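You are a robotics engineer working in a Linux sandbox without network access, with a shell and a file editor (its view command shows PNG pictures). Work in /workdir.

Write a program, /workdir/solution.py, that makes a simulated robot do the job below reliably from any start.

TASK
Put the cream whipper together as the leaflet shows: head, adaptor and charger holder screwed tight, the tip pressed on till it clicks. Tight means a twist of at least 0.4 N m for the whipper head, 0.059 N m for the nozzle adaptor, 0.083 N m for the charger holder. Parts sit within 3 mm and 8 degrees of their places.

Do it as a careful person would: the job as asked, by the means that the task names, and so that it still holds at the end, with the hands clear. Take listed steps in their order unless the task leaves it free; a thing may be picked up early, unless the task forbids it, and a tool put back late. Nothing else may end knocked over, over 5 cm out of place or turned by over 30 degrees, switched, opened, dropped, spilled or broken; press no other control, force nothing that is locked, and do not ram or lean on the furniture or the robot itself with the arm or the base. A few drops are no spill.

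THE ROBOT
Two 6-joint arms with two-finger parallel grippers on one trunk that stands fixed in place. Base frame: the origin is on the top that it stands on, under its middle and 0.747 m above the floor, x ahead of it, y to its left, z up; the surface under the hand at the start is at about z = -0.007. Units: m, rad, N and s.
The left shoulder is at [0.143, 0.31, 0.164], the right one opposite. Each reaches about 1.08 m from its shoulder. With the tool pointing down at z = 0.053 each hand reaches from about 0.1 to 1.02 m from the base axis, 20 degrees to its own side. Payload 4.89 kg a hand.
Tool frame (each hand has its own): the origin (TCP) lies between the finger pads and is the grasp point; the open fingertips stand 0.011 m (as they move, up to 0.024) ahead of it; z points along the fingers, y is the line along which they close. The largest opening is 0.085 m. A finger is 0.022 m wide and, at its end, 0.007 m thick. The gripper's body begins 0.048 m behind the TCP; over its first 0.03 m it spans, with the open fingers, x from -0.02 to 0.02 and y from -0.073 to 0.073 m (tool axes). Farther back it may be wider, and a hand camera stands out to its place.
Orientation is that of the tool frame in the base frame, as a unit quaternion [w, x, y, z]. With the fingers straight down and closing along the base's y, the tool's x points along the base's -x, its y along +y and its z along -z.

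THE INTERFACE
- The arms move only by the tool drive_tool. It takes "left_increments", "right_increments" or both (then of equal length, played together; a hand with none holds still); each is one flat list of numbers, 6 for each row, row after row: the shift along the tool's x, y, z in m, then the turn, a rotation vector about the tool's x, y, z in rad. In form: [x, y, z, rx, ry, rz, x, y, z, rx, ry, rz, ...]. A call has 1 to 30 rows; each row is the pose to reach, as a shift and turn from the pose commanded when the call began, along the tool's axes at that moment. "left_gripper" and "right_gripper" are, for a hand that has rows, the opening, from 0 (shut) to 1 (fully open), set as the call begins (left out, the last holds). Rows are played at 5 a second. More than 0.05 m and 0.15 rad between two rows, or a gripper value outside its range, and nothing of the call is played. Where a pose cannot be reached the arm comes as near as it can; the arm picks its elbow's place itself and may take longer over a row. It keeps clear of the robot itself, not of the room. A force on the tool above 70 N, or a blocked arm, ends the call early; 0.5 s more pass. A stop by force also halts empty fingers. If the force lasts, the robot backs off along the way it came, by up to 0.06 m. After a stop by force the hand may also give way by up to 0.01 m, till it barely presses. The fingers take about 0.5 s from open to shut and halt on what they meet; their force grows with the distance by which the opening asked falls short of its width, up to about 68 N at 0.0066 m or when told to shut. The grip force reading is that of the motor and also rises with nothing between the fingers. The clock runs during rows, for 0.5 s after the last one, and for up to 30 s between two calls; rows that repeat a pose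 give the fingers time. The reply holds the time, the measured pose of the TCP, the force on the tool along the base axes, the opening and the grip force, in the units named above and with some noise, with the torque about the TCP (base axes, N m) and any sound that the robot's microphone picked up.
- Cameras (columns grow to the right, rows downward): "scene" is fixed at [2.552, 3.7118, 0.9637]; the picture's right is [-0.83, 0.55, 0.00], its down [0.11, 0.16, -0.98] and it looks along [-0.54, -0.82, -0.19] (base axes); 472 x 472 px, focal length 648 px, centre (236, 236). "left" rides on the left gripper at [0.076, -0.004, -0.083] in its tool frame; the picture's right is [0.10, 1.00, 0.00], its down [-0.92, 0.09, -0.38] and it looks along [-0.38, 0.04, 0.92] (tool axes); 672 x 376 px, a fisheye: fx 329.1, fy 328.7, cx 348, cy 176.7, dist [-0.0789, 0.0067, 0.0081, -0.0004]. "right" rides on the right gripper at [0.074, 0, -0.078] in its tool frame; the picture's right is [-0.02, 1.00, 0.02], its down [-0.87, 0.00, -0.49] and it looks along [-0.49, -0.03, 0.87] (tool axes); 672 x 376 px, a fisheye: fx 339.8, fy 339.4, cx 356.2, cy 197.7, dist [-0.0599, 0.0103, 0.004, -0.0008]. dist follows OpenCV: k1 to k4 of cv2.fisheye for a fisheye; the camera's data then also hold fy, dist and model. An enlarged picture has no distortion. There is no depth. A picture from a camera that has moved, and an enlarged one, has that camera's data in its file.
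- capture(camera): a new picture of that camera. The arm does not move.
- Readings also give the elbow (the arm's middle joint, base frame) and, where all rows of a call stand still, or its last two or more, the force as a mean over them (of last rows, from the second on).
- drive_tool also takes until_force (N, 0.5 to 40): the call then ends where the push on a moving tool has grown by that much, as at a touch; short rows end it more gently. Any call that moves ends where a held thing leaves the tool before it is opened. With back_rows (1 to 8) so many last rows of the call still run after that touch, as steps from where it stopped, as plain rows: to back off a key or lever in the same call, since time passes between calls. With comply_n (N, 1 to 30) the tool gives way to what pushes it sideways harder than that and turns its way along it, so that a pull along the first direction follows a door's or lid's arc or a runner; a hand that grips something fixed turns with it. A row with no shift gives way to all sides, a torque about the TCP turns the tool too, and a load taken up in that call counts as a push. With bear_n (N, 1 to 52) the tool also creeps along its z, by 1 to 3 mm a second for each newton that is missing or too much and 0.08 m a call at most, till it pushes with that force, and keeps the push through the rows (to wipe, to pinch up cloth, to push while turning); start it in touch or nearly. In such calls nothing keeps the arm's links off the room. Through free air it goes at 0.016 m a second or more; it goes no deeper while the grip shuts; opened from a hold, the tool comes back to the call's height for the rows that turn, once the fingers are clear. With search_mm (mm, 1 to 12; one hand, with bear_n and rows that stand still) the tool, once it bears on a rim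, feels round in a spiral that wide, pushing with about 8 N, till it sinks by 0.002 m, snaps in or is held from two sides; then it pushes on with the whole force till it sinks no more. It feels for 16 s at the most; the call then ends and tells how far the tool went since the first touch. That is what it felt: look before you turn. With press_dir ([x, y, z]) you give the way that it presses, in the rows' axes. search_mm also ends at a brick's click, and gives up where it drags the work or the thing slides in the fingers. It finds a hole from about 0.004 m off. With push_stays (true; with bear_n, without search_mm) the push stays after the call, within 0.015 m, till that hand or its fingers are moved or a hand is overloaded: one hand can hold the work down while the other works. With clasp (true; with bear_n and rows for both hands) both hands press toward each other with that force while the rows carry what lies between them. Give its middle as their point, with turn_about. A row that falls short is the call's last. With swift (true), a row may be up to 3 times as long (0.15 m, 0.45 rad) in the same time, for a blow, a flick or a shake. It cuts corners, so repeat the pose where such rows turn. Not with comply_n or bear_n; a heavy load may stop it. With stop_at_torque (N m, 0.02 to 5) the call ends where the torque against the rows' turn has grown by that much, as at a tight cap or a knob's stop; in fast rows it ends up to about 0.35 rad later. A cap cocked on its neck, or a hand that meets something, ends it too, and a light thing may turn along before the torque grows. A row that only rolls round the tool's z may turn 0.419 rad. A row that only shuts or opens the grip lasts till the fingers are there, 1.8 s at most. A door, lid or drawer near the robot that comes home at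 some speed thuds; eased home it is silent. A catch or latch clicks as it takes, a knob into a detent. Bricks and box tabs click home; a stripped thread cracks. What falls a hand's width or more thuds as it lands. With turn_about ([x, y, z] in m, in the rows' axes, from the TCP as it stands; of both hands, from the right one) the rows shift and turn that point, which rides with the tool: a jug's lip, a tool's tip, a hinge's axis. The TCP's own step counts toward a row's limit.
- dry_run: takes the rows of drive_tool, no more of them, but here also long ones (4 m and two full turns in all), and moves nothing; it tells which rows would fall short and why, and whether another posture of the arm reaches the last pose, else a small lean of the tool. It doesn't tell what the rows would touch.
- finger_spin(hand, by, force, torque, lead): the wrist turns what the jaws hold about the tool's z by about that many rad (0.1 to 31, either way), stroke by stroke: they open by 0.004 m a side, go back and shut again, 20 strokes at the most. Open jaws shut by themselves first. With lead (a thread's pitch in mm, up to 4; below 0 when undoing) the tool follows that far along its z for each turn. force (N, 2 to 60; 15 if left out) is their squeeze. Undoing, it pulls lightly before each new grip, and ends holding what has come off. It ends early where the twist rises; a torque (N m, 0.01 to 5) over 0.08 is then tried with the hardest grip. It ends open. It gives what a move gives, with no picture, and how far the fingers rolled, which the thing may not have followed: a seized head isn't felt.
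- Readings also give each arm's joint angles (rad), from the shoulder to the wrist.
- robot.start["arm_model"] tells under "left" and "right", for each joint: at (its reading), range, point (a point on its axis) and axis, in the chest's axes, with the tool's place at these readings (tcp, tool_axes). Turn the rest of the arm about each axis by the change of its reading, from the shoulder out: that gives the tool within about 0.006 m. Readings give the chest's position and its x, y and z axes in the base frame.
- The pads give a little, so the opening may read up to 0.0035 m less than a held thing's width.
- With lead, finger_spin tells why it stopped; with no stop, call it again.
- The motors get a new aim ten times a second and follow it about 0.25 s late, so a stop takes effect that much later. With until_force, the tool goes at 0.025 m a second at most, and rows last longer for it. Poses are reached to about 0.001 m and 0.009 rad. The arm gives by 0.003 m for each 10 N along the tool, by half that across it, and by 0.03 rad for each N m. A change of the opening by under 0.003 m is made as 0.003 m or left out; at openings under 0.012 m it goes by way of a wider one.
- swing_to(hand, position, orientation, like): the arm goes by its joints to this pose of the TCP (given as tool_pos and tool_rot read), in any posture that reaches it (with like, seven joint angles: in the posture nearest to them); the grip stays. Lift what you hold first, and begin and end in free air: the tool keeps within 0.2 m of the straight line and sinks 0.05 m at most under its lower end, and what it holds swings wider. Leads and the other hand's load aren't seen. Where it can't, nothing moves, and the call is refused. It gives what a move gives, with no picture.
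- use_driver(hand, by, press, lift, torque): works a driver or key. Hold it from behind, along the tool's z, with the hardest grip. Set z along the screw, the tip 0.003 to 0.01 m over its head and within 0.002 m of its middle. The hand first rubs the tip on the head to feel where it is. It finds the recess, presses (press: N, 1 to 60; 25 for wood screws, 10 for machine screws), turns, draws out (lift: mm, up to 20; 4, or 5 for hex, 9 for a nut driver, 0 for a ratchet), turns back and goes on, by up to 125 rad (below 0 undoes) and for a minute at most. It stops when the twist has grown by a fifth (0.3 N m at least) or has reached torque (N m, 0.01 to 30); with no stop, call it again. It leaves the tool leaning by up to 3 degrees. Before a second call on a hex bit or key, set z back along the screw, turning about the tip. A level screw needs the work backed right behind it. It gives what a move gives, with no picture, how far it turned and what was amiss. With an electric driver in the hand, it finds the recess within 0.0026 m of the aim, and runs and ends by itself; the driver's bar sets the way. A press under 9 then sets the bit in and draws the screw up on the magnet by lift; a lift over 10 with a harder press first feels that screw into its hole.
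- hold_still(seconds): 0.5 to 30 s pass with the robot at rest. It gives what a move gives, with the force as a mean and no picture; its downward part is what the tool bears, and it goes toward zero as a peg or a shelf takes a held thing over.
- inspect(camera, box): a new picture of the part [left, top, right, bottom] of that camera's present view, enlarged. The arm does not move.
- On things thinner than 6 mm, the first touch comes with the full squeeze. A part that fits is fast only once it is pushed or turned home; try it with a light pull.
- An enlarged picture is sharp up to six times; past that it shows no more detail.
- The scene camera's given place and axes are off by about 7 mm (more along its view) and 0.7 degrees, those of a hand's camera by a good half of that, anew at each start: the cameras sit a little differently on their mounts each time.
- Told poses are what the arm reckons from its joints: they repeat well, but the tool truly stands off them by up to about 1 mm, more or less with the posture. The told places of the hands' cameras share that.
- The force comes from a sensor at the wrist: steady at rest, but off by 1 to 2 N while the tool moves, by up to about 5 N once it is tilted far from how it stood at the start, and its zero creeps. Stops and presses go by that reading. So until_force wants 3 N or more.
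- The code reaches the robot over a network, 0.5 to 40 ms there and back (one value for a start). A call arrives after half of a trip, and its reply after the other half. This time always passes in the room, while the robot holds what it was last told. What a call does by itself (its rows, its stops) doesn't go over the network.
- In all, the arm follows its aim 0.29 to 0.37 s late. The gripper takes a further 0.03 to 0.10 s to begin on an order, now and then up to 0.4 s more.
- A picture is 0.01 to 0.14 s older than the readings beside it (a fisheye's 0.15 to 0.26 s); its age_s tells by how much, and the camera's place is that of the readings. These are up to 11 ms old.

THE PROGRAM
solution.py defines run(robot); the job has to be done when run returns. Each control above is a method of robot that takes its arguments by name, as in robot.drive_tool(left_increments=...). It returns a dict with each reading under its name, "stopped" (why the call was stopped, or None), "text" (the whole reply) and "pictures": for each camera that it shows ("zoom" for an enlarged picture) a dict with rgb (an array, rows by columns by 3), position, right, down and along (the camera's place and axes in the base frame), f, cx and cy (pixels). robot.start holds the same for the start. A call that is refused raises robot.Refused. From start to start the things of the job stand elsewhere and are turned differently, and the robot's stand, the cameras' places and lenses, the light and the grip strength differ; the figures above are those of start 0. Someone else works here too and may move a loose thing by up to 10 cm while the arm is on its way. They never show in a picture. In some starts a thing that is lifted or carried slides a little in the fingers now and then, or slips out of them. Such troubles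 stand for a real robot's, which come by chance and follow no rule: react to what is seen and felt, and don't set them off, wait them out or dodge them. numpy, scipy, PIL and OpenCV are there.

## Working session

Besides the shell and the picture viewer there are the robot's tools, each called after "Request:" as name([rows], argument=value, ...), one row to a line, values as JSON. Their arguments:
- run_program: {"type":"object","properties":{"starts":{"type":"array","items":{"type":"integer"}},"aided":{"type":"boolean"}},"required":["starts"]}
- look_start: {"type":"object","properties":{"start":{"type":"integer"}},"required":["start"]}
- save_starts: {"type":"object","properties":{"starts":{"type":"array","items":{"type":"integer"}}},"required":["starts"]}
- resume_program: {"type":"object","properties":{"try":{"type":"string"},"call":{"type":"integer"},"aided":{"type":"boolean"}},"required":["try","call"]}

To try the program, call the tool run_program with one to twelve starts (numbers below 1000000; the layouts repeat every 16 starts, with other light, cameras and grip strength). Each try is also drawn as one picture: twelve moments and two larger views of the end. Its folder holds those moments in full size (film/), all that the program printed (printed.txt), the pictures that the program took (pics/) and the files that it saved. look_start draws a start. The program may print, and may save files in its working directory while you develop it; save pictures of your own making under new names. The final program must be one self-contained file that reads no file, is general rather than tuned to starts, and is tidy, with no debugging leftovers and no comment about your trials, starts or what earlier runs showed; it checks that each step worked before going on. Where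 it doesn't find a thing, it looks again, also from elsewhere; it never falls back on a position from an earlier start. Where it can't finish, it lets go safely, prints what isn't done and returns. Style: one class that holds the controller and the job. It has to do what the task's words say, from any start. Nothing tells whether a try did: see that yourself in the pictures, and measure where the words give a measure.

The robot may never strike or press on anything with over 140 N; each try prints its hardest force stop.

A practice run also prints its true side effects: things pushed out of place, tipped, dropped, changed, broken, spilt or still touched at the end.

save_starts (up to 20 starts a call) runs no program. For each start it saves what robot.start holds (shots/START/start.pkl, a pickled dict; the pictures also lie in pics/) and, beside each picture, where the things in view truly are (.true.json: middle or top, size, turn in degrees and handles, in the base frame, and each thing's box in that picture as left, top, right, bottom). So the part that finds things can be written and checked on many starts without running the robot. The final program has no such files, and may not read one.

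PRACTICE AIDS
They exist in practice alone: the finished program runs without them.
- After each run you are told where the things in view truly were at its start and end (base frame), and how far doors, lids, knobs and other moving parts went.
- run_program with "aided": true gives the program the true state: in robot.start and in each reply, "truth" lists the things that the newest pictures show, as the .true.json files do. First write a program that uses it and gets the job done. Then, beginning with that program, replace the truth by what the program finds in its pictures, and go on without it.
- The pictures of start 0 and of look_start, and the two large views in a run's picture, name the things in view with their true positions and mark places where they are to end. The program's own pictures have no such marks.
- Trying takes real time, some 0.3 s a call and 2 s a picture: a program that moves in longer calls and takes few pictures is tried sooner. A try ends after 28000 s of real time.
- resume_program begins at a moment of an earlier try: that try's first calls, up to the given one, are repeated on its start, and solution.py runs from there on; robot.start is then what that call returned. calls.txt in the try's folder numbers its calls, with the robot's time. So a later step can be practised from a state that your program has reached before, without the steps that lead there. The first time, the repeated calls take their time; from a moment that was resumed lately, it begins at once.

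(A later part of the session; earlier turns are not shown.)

```bash
cd /workdir && cat src/30_find.py
```

```text
    # ------------------------------------------------------------------ the survey of the table

    def look_round(self, hand, point):
        """Wide pictures to all sides, with the tool at a point."""
        views = []
        q = np.fmax.reduce(self.solve(hand, pose(point, -UP, heading(np.arange(3.0)))))
        for q[5] in np.linspace(-2.5, 2.5, 5) * (1 if self.joints(hand)[5] < 0 else -1):
            if self.travel(hand, q):
                self.rest()
                views.append(self.look(hand))
        return views

    def cover(self, view, balls):
        """The part of a wide picture that balls take up."""
        mask = np.zeros(view.size[::-1], np.uint8)
        rays = balls[:, :3] - view.camera[:3, 3]
        ahead = rays @ view.camera[:3, 2] > 0.13
        discs = pose(balls[ahead, :3], rays[ahead])
        ring = heading(np.arange(10) * np.pi / 5)
        rims = discs[:, None, :3, 3] + np.einsum("nij,kj->nki", discs[:, :3, :3], ring) * balls[ahead, 3, None, None]
        for rim in np.round(self.project(view, rims)).astype(np.int32):
            cv2.fillConvexPoly(mask, rim, 1)
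        return mask > 0

    def robot_cover(self, view):
        """The part of a wide picture that shows the robot, or nothing."""
        mask = self.cover(view, np.vstack([MAST] + [self.arm_balls(hand) for hand in HANDS])).astype(np.uint8)
        for low, high in self.hand_boxes(view.hand, view.opening)[:9]:
            points = placed(view.tool, grid(*np.linspace(low - MM, high + MM, 5).T))
            cv2.fillConvexPoly(mask, cv2.convexHull(self.project(view, points).astype(np.int32)), 1)
        rows, columns = np.indices(mask.shape)
        return (mask > 0) | (np.hypot(columns - view.lens["cx"], rows - view.lens["cy"]) > 0.49 * PICTURE[0])

    @staticmethod
    def bare(view):
        """Where a view shows the table's own colour."""
        red, blue, light = np.moveaxis(cv2.GaussianBlur(view.tone, (0, 0), 0.8), -1, 0)
        return (red > -0.09) & (red < 0.05) & (np.abs(blue) < 0.07) & (light > -0.6) & (light < 0.35)

    def gather(self, views, images, points):
        """At points, the mean of the views' images, and how many of the views see each point."""
        total, count = np.zeros(points.shape[:-1]), np.zeros(points.shape[:-1])
        for view, image in zip(views, images):
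            layers = np.dstack([image * view.clear, view.clear]).astype(np.float32)
            value, seen = np.moveaxis(self.sample(layers, self.project(view, points), outside=0), -1, 0)
            total, count = total + value, count + seen
        return total / np.maximum(count, 0.5), count

    def bare_map(self, views):
        return self.gather(views, [self.bare(view) for view in views], MAP + UP * self.table)[0]

    def on_map(self, image, points):
        return self.sample(image.astype(np.float32), (points - MAP[0, 0])[..., 1::-1] / CELL, outside=0)

    def rule_out(self, views, balls):
        """Leaves out of the views what is already accounted for."""
        for view in views:
            view.clear &= ~self.cover(view, balls + [0, 0, 0, 0.004])

    def find_leaflet(self, views):
        """Finds the leaflet's stand by its straight foot, with bare table before it and at both ends."""
        bare = self.bare_map(views)
        cells = np.dstack(np.meshgrid(np.arange(0, 0.8, CELL), np.arange(-0.8, 0.8, CELL), [self.table], indexing="ij"))
        best = None
        for angle in np.radians(np.arange(-100, 100, 1.5)):
            frame = motion(turn=UP * angle)
            turned = self.on_map(bare, placed(frame, cells))
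            strip, patch = ndimage.uniform_filter(turned, (5, 95)), ndimage.uniform_filter(turned, 5)
            ends = np.minimum(np.roll(patch, 62, 1), np.roll(patch, -62, 1))
            score = (np.roll(strip, 5, 0) - strip - np.roll(strip, -10, 0) + 0.5 * ends)[5:]
            row, column = np.unravel_index(np.argmax(score), score.shape)
            if best is None or score.max() > best[0]:
                covered = column - 65 + np.nonzero(turned[row + 6, column - 65:column + 66] < 0.3)[0]
                best = score.max(), frame[:3, 0], placed(frame, cells[row + 2, covered])
        score, back, foot = best
        if score < 0.7:
            raise RuntimeError("the leaflet is not in sight")
        width = np.linalg.norm(foot[-1] - foot[0])
        sheet = foot[0] + grid(np.linspace(0, 1, 22), np.linspace(0, 1, 17)) @ [foot[-1] - foot[0],
                                                                                 width * (0.44 * back + 0.63 * UP)]
        self.leaflet = np.column_stack([sheet + 0.008 * back, np.full(len(sheet), 0.016)])
        return back

    def find_table(self, views):
        """Finds how far the table reaches."""
        labels = ndimage.label(ndimage.binary_opening(self.bare_map(views) > 0.6, iterations=3))[0]
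        region = labels == 1 + np.argmax(np.bincount(labels.ravel())[1:])
        top = np.zeros(region.shape, np.uint8)
        cv2.fillConvexPoly(top, cv2.convexHull(np.argwhere(region)[:, ::-1].astype(np.int32)), 1)
        self.edge_distance = ndimage.distance_transform_edt(top) * CELL

    def find_wall(self, views, back):
        """Finds the wall behind the leaflet by the straight top of the table's dark raised rim."""
        points = MAP + UP * (self.table + RIM_HEIGHT)
        (red, count), (light, _) = (self.gather(views, [view.tone[..., i] for view in views], points) for i in (0, 2))
        rim = ndimage.binary_erosion(count > 0.5, iterations=4) & (red < 0.07) & (light < 0) & (light > -1.2)
        shade, best = light + 4 * red, 0
        for normal in heading(np.arctan2(back[1], back[0]) + np.linspace(-0.45, 0.45, 91)):
            rise = np.clip(self.on_map(shade, MAP[rim] + 0.02 * normal) - shade[rim], 0, 1.2) ** 2
            votes = np.histogram(MAP[rim] @ normal, np.arange(0.2, 1, CELL), weights=rise)[0]
            votes = ndimage.gaussian_filter1d(votes, 1.5)
            if votes.max() > best:
                best, self.walls = votes.max(), [(normal, 0.2 + CELL * np.argmax(votes) - 0.008)]

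    def find_clutter(self, views):
        """Fills with balls whatever else lies or stands on the table."""
        self.clutter = np.zeros((0, 4))
        images = [(view.tone[..., 0] > 0.07) | (view.tone[..., 2] < -0.7) for view in views]
        from_plates = ndimage.distance_transform_edt(self.floor(MAP) == self.table) * CELL
        in_reach = (np.linalg.norm(MAP, axis=2) < 0.78) & (MAP[..., 0] > -0.05)
        for height in (0.015, 0.058):
            share, count = self.gather(views, images, MAP + UP * (self.table + height))
            inside = in_reach & (self.edge_distance > 1.8 * height) & (from_plates > 0.8 * height)
            solid = ndimage.binary_opening((share > 0.75) & (count > 1.5) & inside)
            labels = ndimage.label(solid)[0]
            solid &= np.bincount(labels.ravel())[labels] > 35
            levels = self.table + np.arange(height - 0.005, 0, -0.012)
            points = MAP[::2, ::2][solid[::2, ::2]][:, None] + UP * levels[:, None]
            balls = np.insert(points.reshape(-1, 3), 3, 0.007, axis=1)
            self.clutter = np.vstack([self.clutter, balls])
            self.rule_out(views, balls)

    def sightings(self, name, views):
        """Points at which the views may show a part, the likeliest first."""
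        radius, length = self.radius(name), self.length(name)
        bare, count = self.gather(views, [self.bare(view) for view in views], MAP + UP * self.table)
        seen = (count > 0.5) & (self.floor(MAP) == self.table)
        apart = ndimage.uniform_filter(bare * seen, 30) / (ndimage.uniform_filter(1.0 * seen, 30) + 0.05)
        if name in ("bottle", "head"):
            images, heights = [~self.bare(view) for view in views], [length, 0.04]
        else:
            images = [ndimage.grey_closing(self.likeness(name, view.tone), 7) for view in views]
            heights = [min(radius, length), 0.7 * length]
        scores = []
        for height, weight in zip(heights, (1, 0.7)):
            share, count = self.gather(views, images, MAP + UP * (self.table + height))
            share = share * count / (count + 0.5)
            blur = min(radius, 0.02) * 0.55 / CELL
            scores.append(weight * (ndimage.gaussian_filter(share, blur) - ndimage.gaussian_filter(share, 3 * blur + 4)))
        score = np.max(scores, 0) * np.minimum(apart, 0.6) * (self.edge_distance > 0)
        score[self.floor(MAP) > self.table] *= 0.3
        peaks = (score == ndimage.maximum_filter(score, 15)) & (score > max(0.02, 0.3 * score.max()))
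        points = []
        for peak in np.argwhere(peaks)[np.argsort(-score[peaks])[:4]]:
            near = np.linalg.norm(MAP - MAP[tuple(peak)], axis=2) < max(length, 2 * radius) * 0.6
            weights = np.maximum(score[near] - 0.6 * score[tuple(peak)], 0)
            points.append(np.average(MAP[near], 0, weights) + UP * self.table)
        return points

    # ------------------------------------------------------------------ close looks

    def viewpoints(self, hand, point, height, without):
        """Two postures from which a camera sees a point from opposite sides, and how good they are."""
        lean, bearing, roll = grid([0, 0.35, 0.7], np.arange(8) * np.pi / 4, np.arange(12) * np.pi / 6)[84:].T
        along = heading(bearing) * np.tan(lean)[:, None] - UP
        frames = pose(point - along * height, along, heading(roll))
        q = self.solve(hand, frames)
        other_arm = self.standing_by(OTHER[hand], point)
        room = self.clearance(hand, q, np.vstack([self.surroundings(), other_arm]), OPEN)
        frames, q, lean, room = (values[room > 0.008] for values in (frames, q, lean, room))
        if len(q) < 2:
            return -np.inf, None
        rays = unit((frames @ self.mount[hand])[:, :3, 3] - point)
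        balls = np.vstack([self.surroundings(without), other_arm])
        nearest = np.clip(rays @ (balls[:, :3] - point).T, 0.03, height)[..., None] * rays[:, None]
        sight = (np.linalg.norm(point + nearest - balls[:, :3], axis=2) - balls[:, 3]).min(1)
        merit = 30 * np.minimum(room, 0.025) + 30 * np.minimum(sight, 0.02) - lean
        merit += self.random.normal(size=len(q)) * self.variety
        pairs = (merit[:, None] + merit - 0.5 * frames[:, :3, 0] @ frames[:, :3, 0].T
                 + 2 * np.minimum(np.linalg.norm(rays[:, None] - rays, axis=2), 0.5)
                 - 0.03 * (np.abs(q - self.joints(hand)).sum(1)[:, None] + np.abs(q[:, None] - q).sum(2)))
        return pairs.max(), q[list(np.unravel_index(np.argmax(pairs), pairs.shape))]

    def look_at(self, point, radius, height, without=()):
        """Enlarged pictures of a ball round a point from two sides, by the hand that gets there best."""
        options = [(*self.viewpoints(hand, point, height, without), hand) for hand in HANDS if not self.held[hand]]
        _, postures, hand = max(options, key=lambda option: option[0])
        if postures is None:
            raise RuntimeError("no camera gets near enough")
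        self.park(OTHER[hand], point)
        views = []
        for q in postures:
            self.go(hand, q, low=True)
            self.set_jaws(hand, OPEN)
            views.append(self.zoom(hand, point, radius))
        return views

    def attitudes(self, name):
        """The ways in which a part can come to rest, as frames with its middle over the origin."""
        ups = {"bottle": [UP, (1, 0, 0)], "gasket": [UP, -UP, (1, 0, 0), (0.4, 0, 1), (0.4, 0, -1)],
               "head": [UP, -UP, (0, 0.4, -1), (0, -0.4, -1), *heading(np.radians(np.arange(-30, 211, 30)))]}
        frames = []
        for up in ups.get(name, [UP, -UP, (1, 0, 0)]):
            frame = np.linalg.inv(pose(UP * self.length(name) / 2, up, (0.1, 1, 0.2)))
            frame = shifted(frame, -UP * self.lowest_point(name, frame))
            turns = 1 if name != "head" and abs(frame[2, 2]) > 0.99 else 18 if name in ("head", "gasket") else 60
            frames += [motion(turn=UP * angle) @ frame for angle in np.arange(turns) * 2 * np.pi / turns]
        return frames

    def edge_maps(self, name, view):
        """For eight directions, a reduced picture of how near an edge is that might be the part's."""
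        def reduced(image):
            return cv2.resize(image, None, fx=1 / 3, fy=1 / 3, interpolation=cv2.INTER_AREA)

        down, across = np.gradient(reduced(view.colour), axis=(0, 1))
        like = self.likeness(name, reduced(view.tone))
        weight = 1 if like is None else 0.2 + 0.8 * cv2.dilate(like, np.ones((5, 5)))
        maps = []
        for x, y, _ in heading(np.arange(8) * np.pi / 8):
            slope, askew = (np.linalg.norm(a * across + b * down, axis=2) for a, b in ((x, y), (y, -x)))
            strength = np.maximum(slope - 1.2 * askew - 1, 0)
            maps.append(cv2.GaussianBlur(cv2.dilate(weight * strength / (strength + 5), np.ones((3, 3))), (0, 0), 1.2))
        return np.pad(maps, ((0, 0), (1, 1), (1, 1)))

    def rough_matches(self, name, views, point):
        """The resting frames near a point in which a part's outline best matches the views' edges."""
        steps = np.arange(-15, 16) * 1.5 * MM
        shifts = grid(steps, steps, [0, 0.007, 0.014])
        maps = [self.edge_maps(name, view) for view in views]
        matches = []
        for frame in shifted(np.array(self.attitudes(name)), point):
            score = np.zeros(len(shifts))
            for view, edges in zip(views, maps):
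                points, tangents, _, _ = self.outline(self.solids(name), view, frame @ np.diag([MM * self.scale] * 3 + [1]))
                points, tangents = points[::2], tangents[::2]
                pixels = self.project(view, points)
                x, y = (self.project(view, points + 0.01 * tangents) - pixels).T
                direction = np.round(np.arctan2(-x, y) * 8 / np.pi).astype(int) % 8
                slopes = np.array([self.project(view, points + MM * axis) - pixels for axis in np.eye(3)]) / MM
                cells = np.clip((pixels + np.tensordot(shifts, slopes, 1) + 3.5) / 3, 0, view.size // 3 + 1).astype(int)
                score += edges[direction, cells[..., 1], cells[..., 0]].sum(1) / (len(points) + 10)
            score *= np.where(shifts[:, 2] > 0, 0.85, 1)
            matches.append((score.max(), shifted(frame, shifts[np.argmax(score)])))
        return [frame for _, frame in sorted(matches, key=lambda match: -match[0])[:4]]

    def refine(self, name, views, frame, loose=False, sizing=0.0):
        """Fits a part that rests on the table or, if loose, may lean on something."""
        turn = 0.08 if name == "head" or abs(frame[2, 2]) < 0.999 else 0
        spread = [2 * MM, 2 * MM, 2 * MM * loose, 0.1 * loose, 0.1 * loose, turn, sizing]
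        return self.fit_part(views, name, frame, pose(self.middle(name, frame)), spread)

    def recognise(self, name, views, point):
        """A part's frame near a point, the quality of its fit and its scale."""
        sizing = 0.03 if name == "gasket" and "bottle" not in self.parts else 0
        fits = [self.refine(name, views, frame, sizing=sizing) for frame in self.rough_matches(name, views, point)]
        flat = max(fits, key=lambda fit: fit[1] * (1 if self.lowest_point(name, fit[0]) < self.table + 3 * MM else 0.85))
        leaning = self.refine(name, views, flat[0], loose=True, sizing=sizing)
        height = self.lowest_point(name, leaning[0]) - self.table
        if height < -3 * MM or 0.8 * leaning[1] < flat[1]:
            return flat
        return shifted(leaning[0], -UP * height * (height < 3.5 * MM)), *leaning[1:]

    def examine(self, name, point, least=0.0):
        """Takes a close look at a place; gives how well the part shows there if better than least, else 0."""
        middle = point + UP * (0.07 if name == "bottle" else 0.015)
        try:
            views = self.look_at(middle, max(self.length(name) / 2, 1.2 * self.radius(name)) + 0.022, 0.15)
        except RuntimeError:
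            return 0.0
        frame, quality, scale = self.recognise(name, views, point)
        if quality < max(least, LEAST_FIT[name]):
            return 0.0
        self.scale = scale
        self.note(name, frame)
        return quality

    def find(self, name, views):
        """Examines the places where the views may show a part; tells whether it is at one of them."""
        best = 0.0
        for point in self.sightings(name, views):
            if best < 1.7 * LEAST_FIT[name]:
                best = max(best, self.examine(name, point, best))
        return best > 0

    def search(self, name):
        """Looks for a part where it was last, then from above that place, then from elsewhere."""
        lookouts = grid([0.15, 0.45], [-0.35, 0.0, 0.35], [0.38])
        lookouts[:, :2] += self.random.normal(size=(6, 2)) * 0.15 * self.variety
        if name in self.last_seen:
            last = self.last_seen[name]
            if last[2] < self.table + 0.03 and self.examine(name, np.r_[last[:2], self.table]):
                return True
            if self.hold is not None and name in SEATS:
                miss = last - self.seat(name, 2)
                if np.hypot(*miss[:2]) < 0.02 and miss[2] > -3 * MM and self.examine(name, self.seat(name, 2)):
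                    return True
            lookouts = np.vstack([np.r_[last[:2], 0.32], lookouts[np.argsort(np.linalg.norm(lookouts - last, axis=1))]])
        for point in lookouts:
            free = [hand for hand in HANDS if not self.held[hand]]
            hand = min(free, key=lambda hand: abs(from_shoulder(hand, point) - 0.55))
            self.park(OTHER[hand], point)
            self.set_jaws(hand, OPEN)
            views = self.look_round(hand, point)
            self.rule_out(views, self.surroundings())
            if len(views) > 1 and self.find(name, views):
                return True
        return False

    def note(self, name, frame):
        """Notes where a part is; what is fitted together moves as one."""
        self.parts[name] = frame
        if name in self.fitted:
            bottle = frame @ np.linalg.inv(self.fitted[name])
            self.parts.update({part: bottle @ local for part, local in self.fitted.items()})

    def forget(self, name):
        for part in self.fitted if name in self.fitted else [name]:
            frame = self.parts.pop(part)
            self.last_seen[part] = np.r_[self.middle(part, frame)[:2], self.lowest_point(part, frame)]

    def zoom_on(self, hand, name, frame):
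        self.rest()
        return self.zoom(hand, self.middle(name, frame), max(0.6 * self.length(name), 1.5 * self.radius(name)) + 0.008)

    def sight(self, hand, name):
        """Measures a part afresh from where the hand is, and makes sure that it has stayed in place."""
        before = self.parts[name]
        frame, quality, _ = self.refine(name, [self.zoom_on(hand, name, before)], before)
        if quality < LEAST_FIT[name] or np.linalg.norm(self.middle(name, frame) - self.middle(name, before)) > 5 * MM:
            self.forget(name)
            raise RuntimeError(f"the {name} is no longer where it was")
        self.note(name, frame)

    def measure(self, name):
        """Sees from two sides exactly where the top of the bottle, or the head on it, is."""
        frame = self.parts[name]
        top = placed(frame, UP * self.length(name))
        stacked = [part for part in self.parts if part in self.fitted or self.on_seat(part)]
        summit = max(self.parts[part][2, 3] + self.length(part) for part in stacked)
        views = self.look_at(top + UP * 0.01, 0.048, max(summit - top[2] + 0.03, 0.055), stacked)
        spread = [2 * MM, 2 * MM, 1.5 * MM, 0, 0, 0.1 * (name == "head"), 0]
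        starts = [frame @ motion(turn=UP * angle) for angle in (0, -0.35, 0.35)[:3 if name == "head" else 1]]
        frame, quality, _ = max((self.fit_part(views, name, start, pose(top), spread) for start in starts),
                                key=lambda fit: fit[1])
        if quality < 0.7 * LEAST_FIT[name]:
            raise RuntimeError(f"the {name} can't be made out")
        frame[2, 3] = self.parts[name][2, 3]
        self.note(name, frame)
```

```bash
cd /workdir && cat src/40_handle.py
```

```text
    # ------------------------------------------------------------------ choosing grips and places

    def room(self, hand, frames, balls, opening, closed=None):
        return self.clearance(hand, self.solve(hand, frames), balls, opening, closed, table_slack=0.01)

    def grips(self, name):
        """Tool frames that take a part as it lies, the kind of each grip, and how good it is."""
        frame, axis = self.parts[name], self.parts[name][:3, 2]
        lowest, first, last = np.array(GRIPS[name]) * MM * self.scale
        radius = self.radius(name)
        tip = self.fingertip(2 * radius)
        kinds = grid(np.radians(np.arange(0, 360, 15)), np.linspace(lowest, last, 5))
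        kind, roll = grid(np.arange(len(kinds)), np.radians(np.arange(0, 360, 15))).T
        kind, roll = kind.astype(int), roll[:, None]
        lean, height = kinds[kind, :1], kinds[kind, 1:]
        level = frame[:3, 0] if abs(axis[2]) > 0.7 else unit(np.cross(axis, UP))
        across = np.cos(roll) * level + np.sin(roll) * np.cross(axis, level)
        inward = np.cross(axis, across)
        along = np.sin(lean) * inward - np.cos(lean) * axis
        front = frame[:3, 3] + height * axis + 9 * MM * np.sin(lean) * inward
        keep = (along[:, 2] < -0.33) & (np.abs(across[:, 2]) < (0.72 if name == "head" else 0.3))
        if name == "head":
            keep &= np.abs(across @ frame[:3, 1]) < 0.75
        tools, kind = pose(front - tip * along, along, np.cross(across, along))[keep], kind[keep]
        corners = grid([-0.011, 0.011], [-radius - 0.016, radius + 0.016], [tip])
        bottom = (tools[:, 2, :3] @ corners.T).min(1) + tools[:, 2, 3]
        tools = shifted(tools, UP * np.maximum(self.lowest_point(name, frame) + 1.5 * MM - bottom, 0)[:, None])

        def in_tools(points):
            return np.einsum("nji,nkj->nki", tools[:, :3, :3], points - tools[:, None, :3, 3])

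        line = in_tools(placed(frame, np.linspace(first, last, 30)[:, None] * UP))
        on_pad = (np.abs(line[..., 0]) < 0.011) & (line[..., 2] < tip - MM) & (line[..., 2] > tip - 0.037)
        contact = on_pad.mean(1) * (last - first)
        balls = self.part_balls(name, frame)
        local = in_tools(balls[:, :3])
        on_palm = np.any((np.abs(local[..., 0]) < 0.02 + balls[:, 3]) & (local[..., 2] - balls[:, 3] < -0.046), 1)
        merit = (np.minimum(contact / min(last - first, 0.018), 1) - 0.5 * (1 + tools[:, 2, 2])
                 - np.abs(tools[:, 2, 1]) + 0.3 * np.minimum(tools[:, :3, 0] @ axis, 0))
        if name == "head":
            merit -= 0.3 * np.abs(tools[:, :3, 1] @ frame[:3, 1])
        keep = (contact > min(5 * MM, 0.4 * (last - first))) & ~on_palm
        return tools[keep], kind[keep], merit[keep]

    def end_grips(self, name):
        """As grips, but with the fingers on the two ends of a lying part: for where there is no room beside it."""
        frame, axis = self.parts[name], self.parts[name][:3, 2]
        kinds = grid(np.radians(np.arange(-45, 46, 15)), [0, -7 * MM, 7 * MM])
        kind, sign = grid(np.arange(len(kinds)), (1, -1)).T
        lean, offset = kinds[kind.astype(int)].T
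        side = unit(np.cross(axis, UP))
        along = np.outer(np.sin(lean), side) - np.outer(np.cos(lean), np.cross(side, axis))
        front = self.middle(name, frame) + np.outer(offset, side)
        front[:, 2] = self.lowest_point(name, frame) + 2 * MM + 0.011 * np.abs(np.sin(lean)) + 0.03 * abs(axis[2])
        tools = pose(front - self.fingertip(self.length(name)) * along, along, np.cross(np.outer(sign, axis), along))
        return tools, kind, -2 - np.abs(lean) - 60 * np.abs(offset)

    def lengthwise(self, name, tool):
        return abs(tool[:3, 1] @ self.parts[name][:3, 2]) > 0.7

    def span(self, name, tool):
        """How wide a part is between the fingers."""
        return self.length(name) if self.lengthwise(name, tool) else 2 * self.radius(name)

    def lowest_point(self, name, frame):
        heights = []
        for solid, local in self.solids(name):
            axis, foot = frame[:3, :3] @ local[:3, 2], placed(frame, local[:3, 3] * MM * self.scale)
            heights.append(foot[2] + np.min(self.profile(solid) @ [-np.hypot(*axis[:2]), axis[2]]))
        return min(heights)

    def free_grips(self, hand, name, balls, by_ends=False):
        """Of each kind of grip the best one for which there is room, best first: (score, kind, tool frame)."""
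        tools, kinds, merit = self.end_grips(name) if by_ends else self.grips(name)
        width = self.length(name) if by_ends else 2 * self.radius(name)
        room = np.minimum(self.room(hand, tools, balls, width + JAW_PLAY, width),
                          self.room(hand, shifted(tools, UP * self.hover(name)), balls, width + 2 * JAW_PLAY))
        roll = np.abs(np.nan_to_num(self.solve(hand, tools)[:, 5]))
        score = merit + np.minimum(room, 0.01) * 100 - 0.05 * roll + self.random.normal(size=len(tools)) * self.variety
        best = {}
        for i in np.argsort(-score):
            if room[i] > 0.001:
                best.setdefault(kinds[i], (score[i], kinds[i], tools[i]))
        return list(best.values())

    def hover(self, name):
        """How far above its grip the hand waits to look at a part."""
        return 0.07 if name in ("bottle", "head") else 0.05

    def seat(self, name, stage):
        """Where a part's foot is when it can first touch (stage 0), rests by itself (1) or is home (2)."""
        base, offset, *heights = SEATS[name]
        frame = self.parts[base] if base in self.fitted else pose(self.seat(base, 2))
        return placed(frame, np.array([offset, 0, heights[stage]]) * MM * self.scale)

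    def on_seat(self, name):
        frame = self.parts[name]
        miss = frame[:3, 3] - self.seat(name, 1)
        upright, aside, above = (0.87, 6, 11) if name == "gasket" else (0.985, 3, 8)
        return frame[2, 2] > upright and np.hypot(*miss[:2]) < aside * MM and -15 * MM < miss[2] < above * MM

    def choose_place(self, hand, name, grip, q, other_arm, least_room):
        """The best frame in which a hand, coming from q, holds a part on its seat: (score, frame)."""
        balls = np.vstack([self.surroundings([name]), other_arm])
        at_seat = np.vstack([self.surroundings([name, "bottle", "gasket"]), other_arm])
        places = pose(self.seat(name, 1), UP, heading(np.radians(np.arange(0, 360, 10)))) @ np.linalg.inv(grip)
        lowest = shifted(places, UP * 4 * MM * (name == "piston"))
        lift, width = self.seat(name, 0) - self.seat(name, 1) + UP * 0.02, 2 * self.radius(name)
        room = np.minimum(self.room(hand, lowest, at_seat, width + JAW_PLAY, width),
                          self.room(hand, shifted(places, lift), balls, width + JAW_PLAY))
        apart = self.room(hand, places, other_arm, width + JAW_PLAY)
        there = self.solve(hand, places)
        effort = np.abs(there - q).max(1) + np.abs(there[:, 4] - np.pi / 2)
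        if name == "head":
            effort += 4 * np.maximum(3 - self.roll_left(hand, there), 0)
        score = 100 * np.minimum(room - 0.01, 0) + 50 * np.minimum(apart - 0.035, 0) - 0.08 * effort
        score = np.where(room > least_room, score, -np.inf)
        return score.max(), places[np.argmax(score)]

    def choose_pick(self, hand, name, other_arm):
        """The best grip with which a hand can take a part straight to its seat, or None."""
        best, chosen = -np.inf, None
        for score, kind, pick in self.free_grips(hand, name, np.vstack([self.surroundings([name]), other_arm])):
            if score > best + 0.1 and (kind == 0 or name not in ("gasket", "head")):
                grip = np.linalg.inv(pick) @ self.parts[name]
                score += self.choose_place(hand, name, grip, self.solve(hand, pick), other_arm, 1.5 * MM)[0]
                if score > best:
                    best, chosen = score, pick
        return chosen

    def free_spots(self, balls):
        """Points on the table, and how much room there is round each."""
        spots = grid(np.arange(0.1, 0.7, 0.035), np.arange(-0.56, 0.57, 0.035), [self.table])
        balls = np.vstack([MAST, balls])
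        low = balls[balls[:, 2] < self.table + 0.3]
        room = [(np.linalg.norm(spots[:, None, :2] - low[:, :2], axis=2) - low[:, 3]).min(1),
                self.on_map(self.edge_distance, spots) - 0.04]
        return spots, np.min(room + [distance - spots @ normal for normal, distance in self.walls], 0)

    def handy_spots(self, name):
        """Roomy points on the table, near both arms, from which the working hand can take a part any way round."""
        balls = np.vstack([self.surroundings([name]), self.helping_arm()])
        spots, room = self.free_spots(balls)
        stretch = np.max([np.abs(from_shoulder(hand, spots) - 0.58) for hand in HANDS], 0)
        merit = np.minimum(room, 0.1) - 0.2 * np.maximum(stretch, 0.08)
        merit += self.random.normal(size=len(spots)) * (0.005 + 0.03 * self.variety)
        if self.hold is not None:
            for index in np.nonzero(room > 0.035)[0]:
                merit[index] += 0.15 * (self.room_to_turn(self.worker, spots[index] + UP * 0.06, 0.1, balls, 0.05) > 0.003)
        return spots[np.argsort(-merit)[:8]]

    def can_raise(self, name, frames):
        """Whether the working hand can lean in over the top end of a part that lies in each of the frames."""
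        tools = pose(frames[:, :3, 3] + UP * 0.015, -0.8 * frames[:, :3, 2] - 0.6 * UP, (0.01, 0, 1))
        tools = shifted(tools, frames[:, :3, 2] * self.length(name))
        balls = np.vstack([self.surroundings([name]), self.helping_arm()])
        return self.room(self.worker, tools, balls, 2 * self.radius(name) + JAW_PLAY) > 0.005

    def ways_down(self, name, pick):
        """The ways to turn a gripped part before it is put down at the origin: (cost, motion)."""
        frame = self.parts[name]
        found = [(4, np.eye(4))]
        if not self.lengthwise(name, pick):
            tilts = np.append(np.radians(TILTS[name]), np.arccos(np.clip(frame[2, 2], -1, 1)))
            upright = np.linalg.inv(self.gripped(name, pick))
            found = [(rank + 3 * (tilt > 1.5 and rank > 0), motion(turn=(0, angle, 0)) @ upright)
                     for rank, tilt in enumerate(tilts) for angle in {tilt, -tilt}]
        return [(cost, shifted(turn, -np.r_[self.middle(name, turn @ frame)[:2], self.lowest_point(name, turn @ frame)]))
                for cost, turn in found if (turn @ pick)[2, 2] < 0.01]

    def choose_move(self, name, spots, hands):
        """The best way to put a part down at one of the spots, as near upright as can be: (hand, pick, place)."""
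        frame = self.parts[name]
        spot, bearing = grid(np.arange(len(spots)), np.radians(np.arange(0, 360, 20))).T
        stands = pose(spots[spot.astype(int)], UP, heading(bearing))
        best, chosen = -np.inf, None
        for hand in hands:
            balls = np.vstack([self.surroundings([name]), self.standing_by(OTHER[hand], frame[:3, 3])])
            grips = self.free_grips(hand, name, balls)
            if abs(frame[2, 2]) < 0.3 and name not in ("bottle", "head"):
                grips += self.free_grips(hand, name, balls, by_ends=True)
            options = [(score - cost, pick, turn) for score, _, pick in grips for cost, turn in self.ways_down(name, pick)]
            for score, pick, turn in sorted(options, key=lambda option: -option[0]):
                if score < best + 0.1:
                    break
                places, width = stands @ turn @ pick, self.span(name, pick)
                there = self.solve(hand, places)
                room = np.minimum(self.clearance(hand, there, balls, width + JAW_PLAY, width, table_slack=0.002),
                                  self.room(hand, shifted(places, UP * self.hover(name)), balls, width + JAW_PLAY))
                effort = np.abs(there - self.solve(hand, pick)).max(1) + np.abs(there[:, 4] - np.pi / 2)
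                total = np.where(room > 0.001, score + 100 * np.minimum(room - 0.01, 0) - 0.08 * effort, -np.inf)
                if abs((turn @ frame)[2, 2]) < 0.3 and name != "gasket" and self.hold is not None:
                    total -= 1.5 * ~self.can_raise(name, stands @ turn @ frame)
                if total.max() > best:
                    best, chosen = total.max(), (hand, pick, places[np.argmax(total)])
        return chosen

    def choose_drag(self, name):
        """The best way to draw a part into the open with the fingertips on its top: (hand, tool frame, shift)."""
        own, others = self.part_balls(name, self.parts[name]), self.surroundings([name])
        others = np.vstack([others, MAST] + [beads(*np.outer([0, 1], UP * 0.1) + SHOULDER * MIRROR[hand] * [1, 1, 0], 0.12)
                                             for hand in HANDS])
        shifts = heading(np.arange(24) * np.pi / 12) * 0.06
        gaps = np.array([[(cdist(own[:, :3] + shift * part, others[:, :3]) - own[:, 3:] - others[:, 3]).min()
                          for part in (0.2, 0.5, 1, 1.5)] for shift in shifts])
        merit = gaps.sum(1) + 10 * np.minimum(gaps, 0).sum(1) + self.random.normal(size=24) * 0.03 * self.variety
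        shift = shifts[np.argmax(merit + np.minimum(self.on_map(self.edge_distance, own[0, :3] + 2 * shifts), 0.05) * 4)]
        crest = own[own[:, 2] + own[:, 3] > np.max(own[:, 2] + own[:, 3]) - MM]
        crest = crest[np.argsort(crest[:, :3] @ shift)[len(crest) * 2 // 3]]
        lean, bearing, roll = grid([0, 0.35, 0.7, 1.0], np.arange(12) * np.pi / 6, np.arange(12) * np.pi / 6)[132:].T
        tools = pose(crest[:3] + UP * crest[3] - 0.05 * shift, heading(bearing) * np.tan(lean)[:, None] - UP, heading(roll))
        slope = tools[:, 2, :2]
        corners = np.column_stack([-np.sign(slope) * (np.abs(slope) > 0.1) * [0.011, 0.007],
                                   np.full(len(tools), self.fingertip(0.0))])
        tools = shifted(tools, -np.einsum("nij,nj->ni", tools[:, :3, :3], corners))
        best, chosen = -np.inf, None
        for hand in HANDS:
            balls = np.vstack([self.surroundings([name]), self.standing_by(OTHER[hand], self.parts[name][:3, 3])])
            room = np.min([self.room(hand, shifted(tools, offset), balls, 0.0)
                           for offset in (0, shift / 2, shift, UP * 0.03, shift + UP * 0.03)], 0)
            score = np.where(room > 0, 100 * np.minimum(room, 0.008) - np.abs(slope).sum(1), -np.inf)
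            score += self.random.normal(size=len(tools)) * self.variety
            if score.max() > best:
                best, chosen = score.max(), (hand, tools[np.argmax(score)], shift)
        return chosen

    def gripped(self, name, tool):
        """A part's frame, turned about its axis so that y is the line along which the fingers close."""
        frame = self.parts[name]
        return pose(frame[:3, 3], frame[:3, 2], np.cross(tool[:3, 1], frame[:3, 2]))

    def holds(self, hand, sites, loose):
        """Postures in which an arm can steady the bottle at one of the sites: (merit, the site's index, joints)."""
        balls = np.vstack([self.surroundings(self.fitted), self.standing_by(OTHER[hand])])
        index, bearing, flip = grid(np.arange(len(sites)), np.radians(np.arange(0, 360, 12)), (1, -1)).T
        index, along = index.astype(int), heading(bearing)
        frames = pose(sites[index] + UP * HOLD_HEIGHT - along * HOLD_SHORT, along, UP)
        q, before = self.solve(hand, frames, flip), self.solve(hand, shifted(frames, -along * STAND_OFF), flip)
        room = np.minimum(self.clearance(hand, q, balls, OPEN, 2 * self.radius("bottle")),
                          self.clearance(hand, before, balls, OPEN))
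        index, along, q, room = (values[room > 0.006] for values in (index, along, q, room))
        limbs = [(sites[index], sites[index] - 0.3 * along)] + [link[:2] for link in self.skeleton(hand, q)[1]]
        apart = np.min([plan_distance(loose, a, b) for a, b in limbs], 0)
        merit = (50 * np.minimum(room, 0.014) + 6 * np.minimum(apart - 0.17, 0).sum(1)
                 - np.abs(from_shoulder(OTHER[hand], sites[index]) - 0.55) - 3 * np.maximum(from_shoulder(hand, sites[index]) - 0.7, 0)
                 + 0.3 * np.abs(np.sin(q[:, 4])) + self.random.normal(size=len(q)) * self.variety)
        return zip(merit, index, q)

    def room_to_turn(self, hand, point, rise, balls, opening):
        """The room that a hand has while it points down and turns round, at a point and a little way above it."""
        outward = unit((point - SHOULDER * MIRROR[hand]) * [1, 1, 0])
        points = np.array([point - 0.02 * outward, point + 0.03 * outward + rise * UP])
        q = self.solve(hand, pose(points[:, None], -UP, heading(np.radians(np.arange(0, 360, 15)))))
        q = q[~np.isnan(q[:, 0])]
        return self.clearance(hand, q, balls, opening).min() if len(q) >= 42 else -1.0

    def before_hold(self, hand, hold):
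        """The posture from which a hand goes straight on to its hold on the bottle."""
        return self.straight_line(hand, hold, -self.skeleton(hand, hold)[0][0, :3, 2] * STAND_OFF)[-1]

    def choose_site(self):
        """Chooses the helping hand, where the bottle is to stand, and how it is steadied there."""
        bottle = self.parts["bottle"]
        names = [name for name in self.parts if name not in self.fitted]
        loose = np.reshape([self.middle(name, self.parts[name]) for name in names], (-1, 3))
        spots, room = self.free_spots(self.surroundings(self.fitted))
        here = np.r_[bottle[:2, 3], self.table]
        sites = np.vstack([here, spots[(room > 0.06) & (len(self.fitted) == 1)]])
        moved = (np.arange(len(sites)) > 0) | (bottle[2, 2] < 0.99)
        cramped = np.maximum(0.15 - cdist(sites, np.vstack([self.leaflet, MAST])[:, :3]).min(1), 0)
        cost = 0.8 * moved + np.linalg.norm(sites - here, axis=1) + 8 * cramped
        options, out_of_reach = [], {}
        for hand in HANDS:
            out_of_reach[hand] = sum(not self.free_grips(OTHER[hand], name, self.surroundings([name])) for name in names)
            options += [(merit - cost[index] - out_of_reach[hand], hand, index, q)
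                        for merit, index, q in self.holds(hand, sites, loose)]
        best, weighed = -np.inf, []
        for merit, hand, index, q in sorted(options, key=lambda option: -option[0]):
            if merit <= best or len(weighed) >= 12:
                break
            if any(hand == earlier and np.abs(q - other).max() < 0.3 for earlier, other in weighed):
                continue
            arm = self.arm_balls(hand, q, 2 * self.radius("bottle"))
            top = sites[index] + UP * 0.138 * self.scale
            if (self.room_to_turn(OTHER[hand], top, 0.15, self.surroundings(self.fitted), OPEN) < 0.01
                    or self.room_to_turn(OTHER[hand], top + UP * 0.015, 0.135, arm, 0.075) < 0.002):
                continue
            weighed.append((hand, q))
            if moved[index] and not self.choose_move("bottle", sites[[index]], HANDS):
                continue
            self.note("bottle", pose(sites[index]) if moved[index] else bottle)
            merit += out_of_reach[hand] - sum(self.choose_pick(OTHER[hand], name, arm) is None for name in names)
            balls = np.vstack([self.surroundings(), self.standing_by(OTHER[hand])])
            self.note("bottle", bottle)
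            if merit > best and self.plan(hand, self.parking(hand), self.before_hold(hand, q), balls) is not None:
                best, self.helper, self.worker, self.site, self.hold = merit, hand, OTHER[hand], sites[index], q
        return best > -np.inf
```

```bash
cd /workdir && cat src/45_act.py
```

```text
    # ------------------------------------------------------------------ taking and putting down

    def grasp(self, hand, name, carried=False):
        """Shuts the jaws on a part and checks that it is between them."""
        self.set_jaws(hand, 0)
        tool, width = self.tool(hand), self.width(hand)
        wanted, across = self.span(name, tool), not self.lengthwise(name, tool)
        if not (0.2 * wanted if name == "gasket" else wanted - 5 * MM) < width < wanted + 3 * MM:
            self.set_jaws(hand, max(width, wanted) + JAW_PLAY)
            self.forget(name)
            raise RuntimeError(f"the {name} is not between the fingers")
        frame = np.linalg.inv(tool) @ (self.gripped(name, tool) if name == "gasket" and across else self.parts[name])
        if carried and across:
            frame = pose(frame[:3, 3] * [1, 0, 1], frame[:3, 2] * [1, 0, 1], frame[:3, 0])
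        self.held[hand] = SimpleNamespace(name=name, frame=frame, width=width, span=wanted, pick=tool, carried=carried,
                                          squash=width / wanted if name == "gasket" and across else 1.0)

    def release(self, hand):
        """Opens the jaws and lifts them clear of the part."""
        name, frame = self.held[hand].name, self.tool(hand) @ self.held[hand].frame
        self.set_jaws(hand, self.held[hand].span + JAW_PLAY)
        self.held[hand] = None
        self.note(name, frame)
        if not self.withdraw(hand, UP * self.hover(name)):
            self.withdraw(hand, -0.04 * self.tool(hand)[:3, 2])

    def measure_grip(self, hand):
        """Sees how a carried part sits in the fingers; gives how far its foot is from where it was thought to be."""
        grip = self.held[hand]
        view = self.zoom_on(hand, grip.name, self.tool(hand) @ grip.frame)
        if abs(self.width(hand) - grip.width) > 4 * MM:
            raise RuntimeError(f"the {grip.name} has left the fingers")
        before, pivot = view.tool @ grip.frame, view.tool @ motion(UP * 0.015)
        spread = np.array([MM, 0.4 * MM, MM, 0.01, 0.05, 0.03 if grip.name == "head" else 0.01, 0])
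        frame, quality, _ = self.fit_part([view], grip.name, before, pivot, spread, grip.squash)
        slid = self.fit_part([view], grip.name, before, pivot, spread * [3, 1, 3, 1, 3, 1, 0], grip.squash)
        if slid[1] > 1.2 * quality:
            frame, quality, _ = slid
        if quality < LEAST_FIT[grip.name]:
            raise RuntimeError(f"the {grip.name} can't be made out in the fingers")
        grip.frame = np.linalg.inv(view.tool) @ frame
        return np.linalg.norm((frame - before)[:3, 3])

    def take(self, hand, name, pick):
        width, grip = self.span(name, pick), np.linalg.inv(self.parts[name]) @ pick
        self.park(OTHER[hand], self.parts[name][:3, 3])
        self.set_jaws(hand, width + 2 * JAW_PLAY)
        self.go(hand, shifted(pick, UP * self.hover(name)))
        self.sight(hand, name)
        pick = self.parts[name] @ grip
        self.set_jaws(hand, width + JAW_PLAY)
        self.align(hand, shifted(pick, UP * (self.hover(name) - 0.012)), 0.7 * MM)
        self.lower(hand, (self.tool(hand) - pick)[2, 3], 0.025, until_force=6)
        if (self.tool(hand) - pick)[2, 3] > 3 * MM:
            self.forget(name)
            raise RuntimeError(f"the fingers met something above the {name}")
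        self.grasp(hand, name, carried=True)
        self.lower(hand, -self.hover(name))
        self.measure_grip(hand)

    def put_down(self, hand, frame):
        """Puts the carried part down on the table in a given frame."""
        grip = self.held[hand]
        self.go(hand, shifted(frame, UP * 0.03) @ np.linalg.inv(grip.frame))
        self.measure_grip(hand)
        self.align(hand, shifted(frame, UP * 0.008) @ np.linalg.inv(grip.frame), 2 * MM)
        self.touch(hand, 0.012, 0.008)
        self.release(hand)
        self.forget(grip.name)

    def drag(self, name):
        """Draws a part that is hemmed in a little way into the open."""
        choice = self.choose_drag(name)
        if not choice:
            raise RuntimeError(f"no hand gets at the {name}")
        hand, tool, shift = choice
        self.park(OTHER[hand], self.parts[name][:3, 3])
        self.set_jaws(hand, 0)
        self.go(hand, shifted(tool, UP * 0.03))
        self.align(hand, shifted(tool, UP * 0.008), MM)
        if self.touch(hand, 0.014, 0.008):
            rows = np.outer(np.arange(1, 13) / 12, np.r_[shift @ tool[:3, :3], 0, 0, 0])
            self.drive(hand, rows, bear_n=5, press_dir=(-UP @ tool[:3, :3]).tolist())
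            self.note(name, shifted(self.parts[name], 0.8 * shift))
        self.withdraw(hand, UP * 0.03)
        self.forget(name)

    def relocate(self, name, spots=None):
        """Moves a part to one of the spots, or to where it is easier to take, and finds it there."""
        if spots is None:
            spots = self.handy_spots(name)
        move = self.choose_move(name, spots, [hand for hand in HANDS if not self.held[hand]])
        if not move and self.steadied():
            self.let_go()
            move = self.choose_move(name, spots, HANDS)
        if move:
            hand, pick, place = move
            frame = place @ np.linalg.inv(pick) @ self.parts[name]
            self.take(hand, name, pick)
            self.put_down(hand, pose(frame[:3, 3], frame[:3, 2], (place @ self.held[hand].frame)[:3, 0]))
        else:
            self.drag(name)
        self.locate(name)

    def locate(self, name):
        if name not in self.parts and not self.search(name):
            self.let_go()
            raise RuntimeError(f"the {name} is nowhere to be seen")

    # ------------------------------------------------------------------ steadying the bottle

    def steadied(self):
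        return self.helper is not None and self.held[self.helper] is not None and not self.held[self.helper].carried

    def helping_arm(self):
        """Balls that fill the helping arm while it steadies the bottle."""
        if self.hold is None:
            return np.zeros((0, 4))
        return self.arm_balls(self.helper, self.hold, 2 * self.radius("bottle"))

    def top_part(self):
        return "head" if "head" in self.fitted else "bottle"

    def arrange(self):
        """Sees to it that the bottle stands where one hand can steady it and the other can work on it."""
        def in_place():
            frame = self.parts["bottle"]
            return self.site is not None and frame[2, 2] > 0.99 and np.linalg.norm(frame[:3, 3] - self.site) < 0.008

        self.locate("bottle")
        for _ in range(4):
            if self.steadied() or in_place():
                return
            self.hold = self.site = None
            found = self.choose_site()
            if len(self.fitted) > 1 and not found:
                break
            if not in_place():
                self.relocate("bottle", self.site[None] if found else None)
        raise RuntimeError("the bottle can't be steadied")

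    def steady(self):
        if self.steadied():
            return
        hand = self.helper
        self.park(self.worker)
        self.set_jaws(hand, OPEN)
        hold = self.skeleton(hand, self.hold)[0][0]
        self.go(hand, self.before_hold(hand, self.hold))
        hold = shifted(hold, (self.parts["bottle"][:3, 3] - self.site) * [1, 1, 0])
        self.sight(hand, self.top_part())
        self.align(hand, hold @ motion(-UP * (STAND_OFF - 0.005)), MM)
        try:
            self.align(hand, hold, MM)
            self.grasp(hand, "bottle")
        except RuntimeError:
            self.set_jaws(hand, OPEN)
            self.withdraw(hand, -hold[:3, 2] * STAND_OFF)
            raise

    def let_go(self):
        if self.steadied():
            self.park(self.worker)
            self.set_jaws(self.helper, OPEN)
            self.held[self.helper] = None
            self.withdraw(self.helper, -self.tool(self.helper)[:3, 2] * STAND_OFF)

    # ------------------------------------------------------------------ fitting the parts

    def foot_above(self, hand, stage):
        grip = self.held[hand]
        return (self.tool(hand) @ grip.frame)[2, 3] - self.seat(grip.name, stage)[2]

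    def set_on(self, name):
        """Carries the part in the working hand to its seat and lowers it as far as it goes."""
        hand, grip = self.worker, self.held[self.worker]
        for _ in range(4):
            score, place = self.choose_place(hand, name, grip.frame, self.joints(hand), self.helping_arm(), -MM)
            if score == -np.inf:
                raise RuntimeError(f"the {name} can't be set on in this grip")
            self.go(hand, shifted(place, self.seat(name, 0) - self.seat(name, 1) + UP * 0.02), low=True)
            if self.measure_grip(hand) < 2 * MM:
                break
        frame = pose(self.seat(name, 0) + UP * 0.005, UP, (self.tool(hand) @ grip.frame)[:3, 0])
        self.align(hand, frame @ np.linalg.inv(grip.frame))
        self.touch(hand, self.foot_above(hand, 2) + 2 * MM)
        if self.foot_above(hand, 1) > {"gasket": 4, "adaptor": 8, "holder": 8}.get(name, 2) * MM:
            self.press(hand, 20 if name == "piston" else 10, search_mm=3)
        if abs(self.width(hand) - grip.width) > 4 * MM or self.foot_above(hand, 0) > (2 * MM if name == "gasket" else -MM):
            raise RuntimeError(f"the {name} did not go on")
        grip.carried = False
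        self.note(name, self.tool(hand) @ grip.frame)

    def summit(self, name):
        """The way from a part's foot to the middle of its top; of the head, to the top of its valve port."""
        if name == "head":
            return self.parts[name][:3, 0] * PORTS["valve port"] * MM * self.scale + UP * self.length("valve port")
        return UP * self.length(name)

    def come_over(self, name, offset, opening, closed, turning=False):
        """Brings the working hand, pointing down, over a part on the whipper.

        Gives how far it has to go down for the fingertips to be at an offset from the part's foot.
        """
        hand, frame = self.worker, self.parts[name]
        foot = np.r_[self.seat(name, 1)[:2], frame[2, 3]]
        frames = pose(foot + offset + UP * self.fingertip(closed), -UP, heading(np.radians(np.arange(0, 360, 5))))
        q = self.solve(hand, frames)
        room = self.clearance(hand, q, self.obstacles(hand, [name, "bottle", "gasket"]), opening, closed)
        if name == "head" and turning:
            room[np.abs(frames[:, :3, 1] @ frame[:3, 1]) > 0.65] = -1
        ease = self.roll_left(hand, q) if turning else -np.abs(q - self.joints(hand))[:, 5]
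        best = np.argmax(100 * np.minimum(room, 0.006) + 0.1 * np.nan_to_num(ease))
        if room[best] < -MM:
            raise RuntimeError(f"there is no room above the {name}")
        drop = (self.summit(name) - offset)[2] + self.radius(name) * np.hypot(*frame[:2, 2]) + 0.008
        self.set_jaws(hand, opening)
        self.go(hand, shifted(frames[best], UP * (drop + 0.014)), low=True)
        self.align(hand, shifted(frames[best], UP * drop), 0.35 * MM if turning else 0.7 * MM)
        return (self.tool(hand) - frames[best])[2, 3]

    def reach_round(self, name):
        """Puts the open fingers round a part on the whipper from above, with the wrist wound back."""
        hand, width = self.worker, 2 * self.radius(name)
        if self.held[hand]:
            self.release(hand)
        self.parts[name][2, 3] = min(self.parts[name][2, 3], self.seat(name, 1)[2])
        height = (GRIPS[name][0] + 1) * MM * self.scale
        drop = self.come_over(name, UP * height, width + JAW_PLAY, width, turning=True)
        if self.lower(hand, drop, 0.025, until_force=6)["stopped"]:
            self.forget(name)
            raise RuntimeError(f"the fingers met something above the {name}")

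    def wind_down(self, name):
        """Screws a part down in long strokes until the twist rises."""
        hand = self.worker
        for _ in range(16):
            if not self.held[hand] or self.roll_left(hand, self.joints(hand)) < 0.5:
                self.reach_round(name)
                self.grasp(hand, name)
            angle = min(self.roll_left(hand, self.joints(hand)), 2.99)
            if self.turn(hand, self.seat(name, 1), angle, 0.39 * MM * self.scale * angle, stop_at_torque=0.3)["stopped"]:
                break
        self.reach_round(name)

    def settle(self, name):
        """Rests a loose sleeve on the rim of its port and lets go, so that it finds the thread by itself."""
        hand = self.worker
        self.reach_round(name)
        centred = self.tool(hand)
        for side in (1, -1, 1, -1):
            self.grasp(hand, name)
            loose = not self.lower(hand, -0.008, 0.012, until_force=6)["stopped"]
            if loose:
                self.align(hand, centred @ motion((side * 2.4 * MM, 0, -0.008)))
                self.touch(hand, 0.009, 0.006)
            self.set_jaws(hand, 2 * self.radius(name) + JAW_PLAY)
            self.held[hand] = None
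            self.align(hand, centred)
            if not loose:
                break

    def spin_down(self, name):
        """Spins a light part down between the fingers until the twist rises."""
        hand = self.worker
        (self.settle if name == "holder" else self.reach_round)(name)
        self.grasp(hand, name)
        force, torque = (25, 0.25) if name == "holder" else (15, 0.1)
        for _ in range(3):
            reply = self.call("finger_spin", hand=hand, by=30, force=force, torque=torque, lead=2.0 * self.scale)
            if "stopped" in reply["text"]:
                break
        self.note(name, self.tool(hand) @ self.held[hand].frame)
        self.held[hand] = None
        if self.roll_left(hand, self.joints(hand)) < 0.7:
            self.roll(hand, -1.2)

    def work_free(self, name):
        """Works a part past a stiff spot with short, firm twists, easing off after each, until it turns lightly."""
        hand, opening = self.worker, 2 * self.radius(name) + JAW_PLAY / 2
        self.reach_round(name)
        unloaded, stroke, light = self.twist(hand), 0.15, 0.0
        for _ in range(STROKES):
            if self.roll_left(hand, self.joints(hand)) < 0.5:
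                self.set_jaws(hand, opening)
                self.roll(hand, -2.8)
            if self.roll(hand, stroke, opening=0)["stopped"] or light > 1.2:
                break
            twist = self.twist(hand) - unloaded
            light = light + stroke if twist < 0.2 else 0.0
            if not light:
                self.drive(hand, [(0, 0, 0, 0, 0, 0.01), (0, 0, 0, 0, 0, 0.06 * (twist < 0.52) - stroke)], opening)
                stroke = np.clip(stroke + 0.05 * (0.8 - twist), 0.12, 0.3)
        self.set_jaws(hand, opening)

    def tighten(self, name):
        """Twists the part between the fingers a little at a time, well past tight; gives the twist that it took."""
        hand, twists = self.worker, [0.0]
        self.rest()
        unloaded = self.twist(hand)
        self.grasp(hand, name)
        for _ in range(25):
            self.drive(hand, [(0, 0, 0, 0, 0, 0.02)] * 3)
            twists.append(self.twist(hand) - unloaded)
            if min(twists[-2:]) > max(2 * TWISTS[name], TWISTS[name] + 0.1):
                break
        self.release(hand)
        return sorted(twists)[-2]

    def feel_top(self, name, forces=()):
        """Finds a part's height with the fingertips on its top, after pushing it with each of the forces."""
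        hand = self.worker
        opening = 0.03 * self.scale if name == "gasket" else 0.0
        self.come_over(name, self.summit(name), opening, opening)
        to_foot = self.fingertip(opening) - TIP_GIVE * (1 + max(forces, default=0) / 50) + self.summit(name)[2]
        touched = self.touch(hand, self.tool(hand)[2, 3] - to_foot - self.seat(name, 2)[2] + 5 * MM)
        for force in forces:
            if touched and not (name == "tip" and self.clicked):
                self.press(hand, force, rows=20 if force > 50 else 8)
        foot = np.r_[self.seat(name, 2)[:2], self.tool(hand)[2, 3] - to_foot]
        self.withdraw(hand, UP * 0.04)
        self.note(name, pose(foot, UP, self.parts[name][:3, 0]))
        if not touched:
            self.forget(name)
            raise RuntimeError(f"the {name} is not on its seat")

    def is_home(self, name):
        return self.parts[name][2, 3] - self.seat(name, 2)[2] < 2.6 * MM

    def screw(self, name):
        """Screws a part down as far as it goes and finds out how far that is."""
        (self.wind_down if name == "head" else self.spin_down)(name)
        twist = self.tighten(name)
        if name == "head":
            self.measure(name)
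            self.note("bottle", shifted(self.parts["bottle"], (self.parts[name][:3, 3] - self.seat(name, 2)) * [1, 1, 0]))
        self.feel_top(name)
        if twist < 1.2 * TWISTS[name]:
            raise RuntimeError(f"the {name} is not tight")

    def fasten(self, name):
        """Screws or pushes a part home and checks that it got there."""
        hand = self.worker
        if name in TWISTS:
            self.screw(name)
            if name == "holder" and not self.is_home(name):
                self.work_free(name)
                self.screw(name)
        else:
            if self.held[hand]:
                self.release(hand)
            self.feel_top(name, PUSHES[name])
        if not self.is_home(name):
            raise RuntimeError(f"the {name} is not home")
        self.fitted[name] = np.linalg.inv(self.parts["bottle"]) @ self.parts[name]
```

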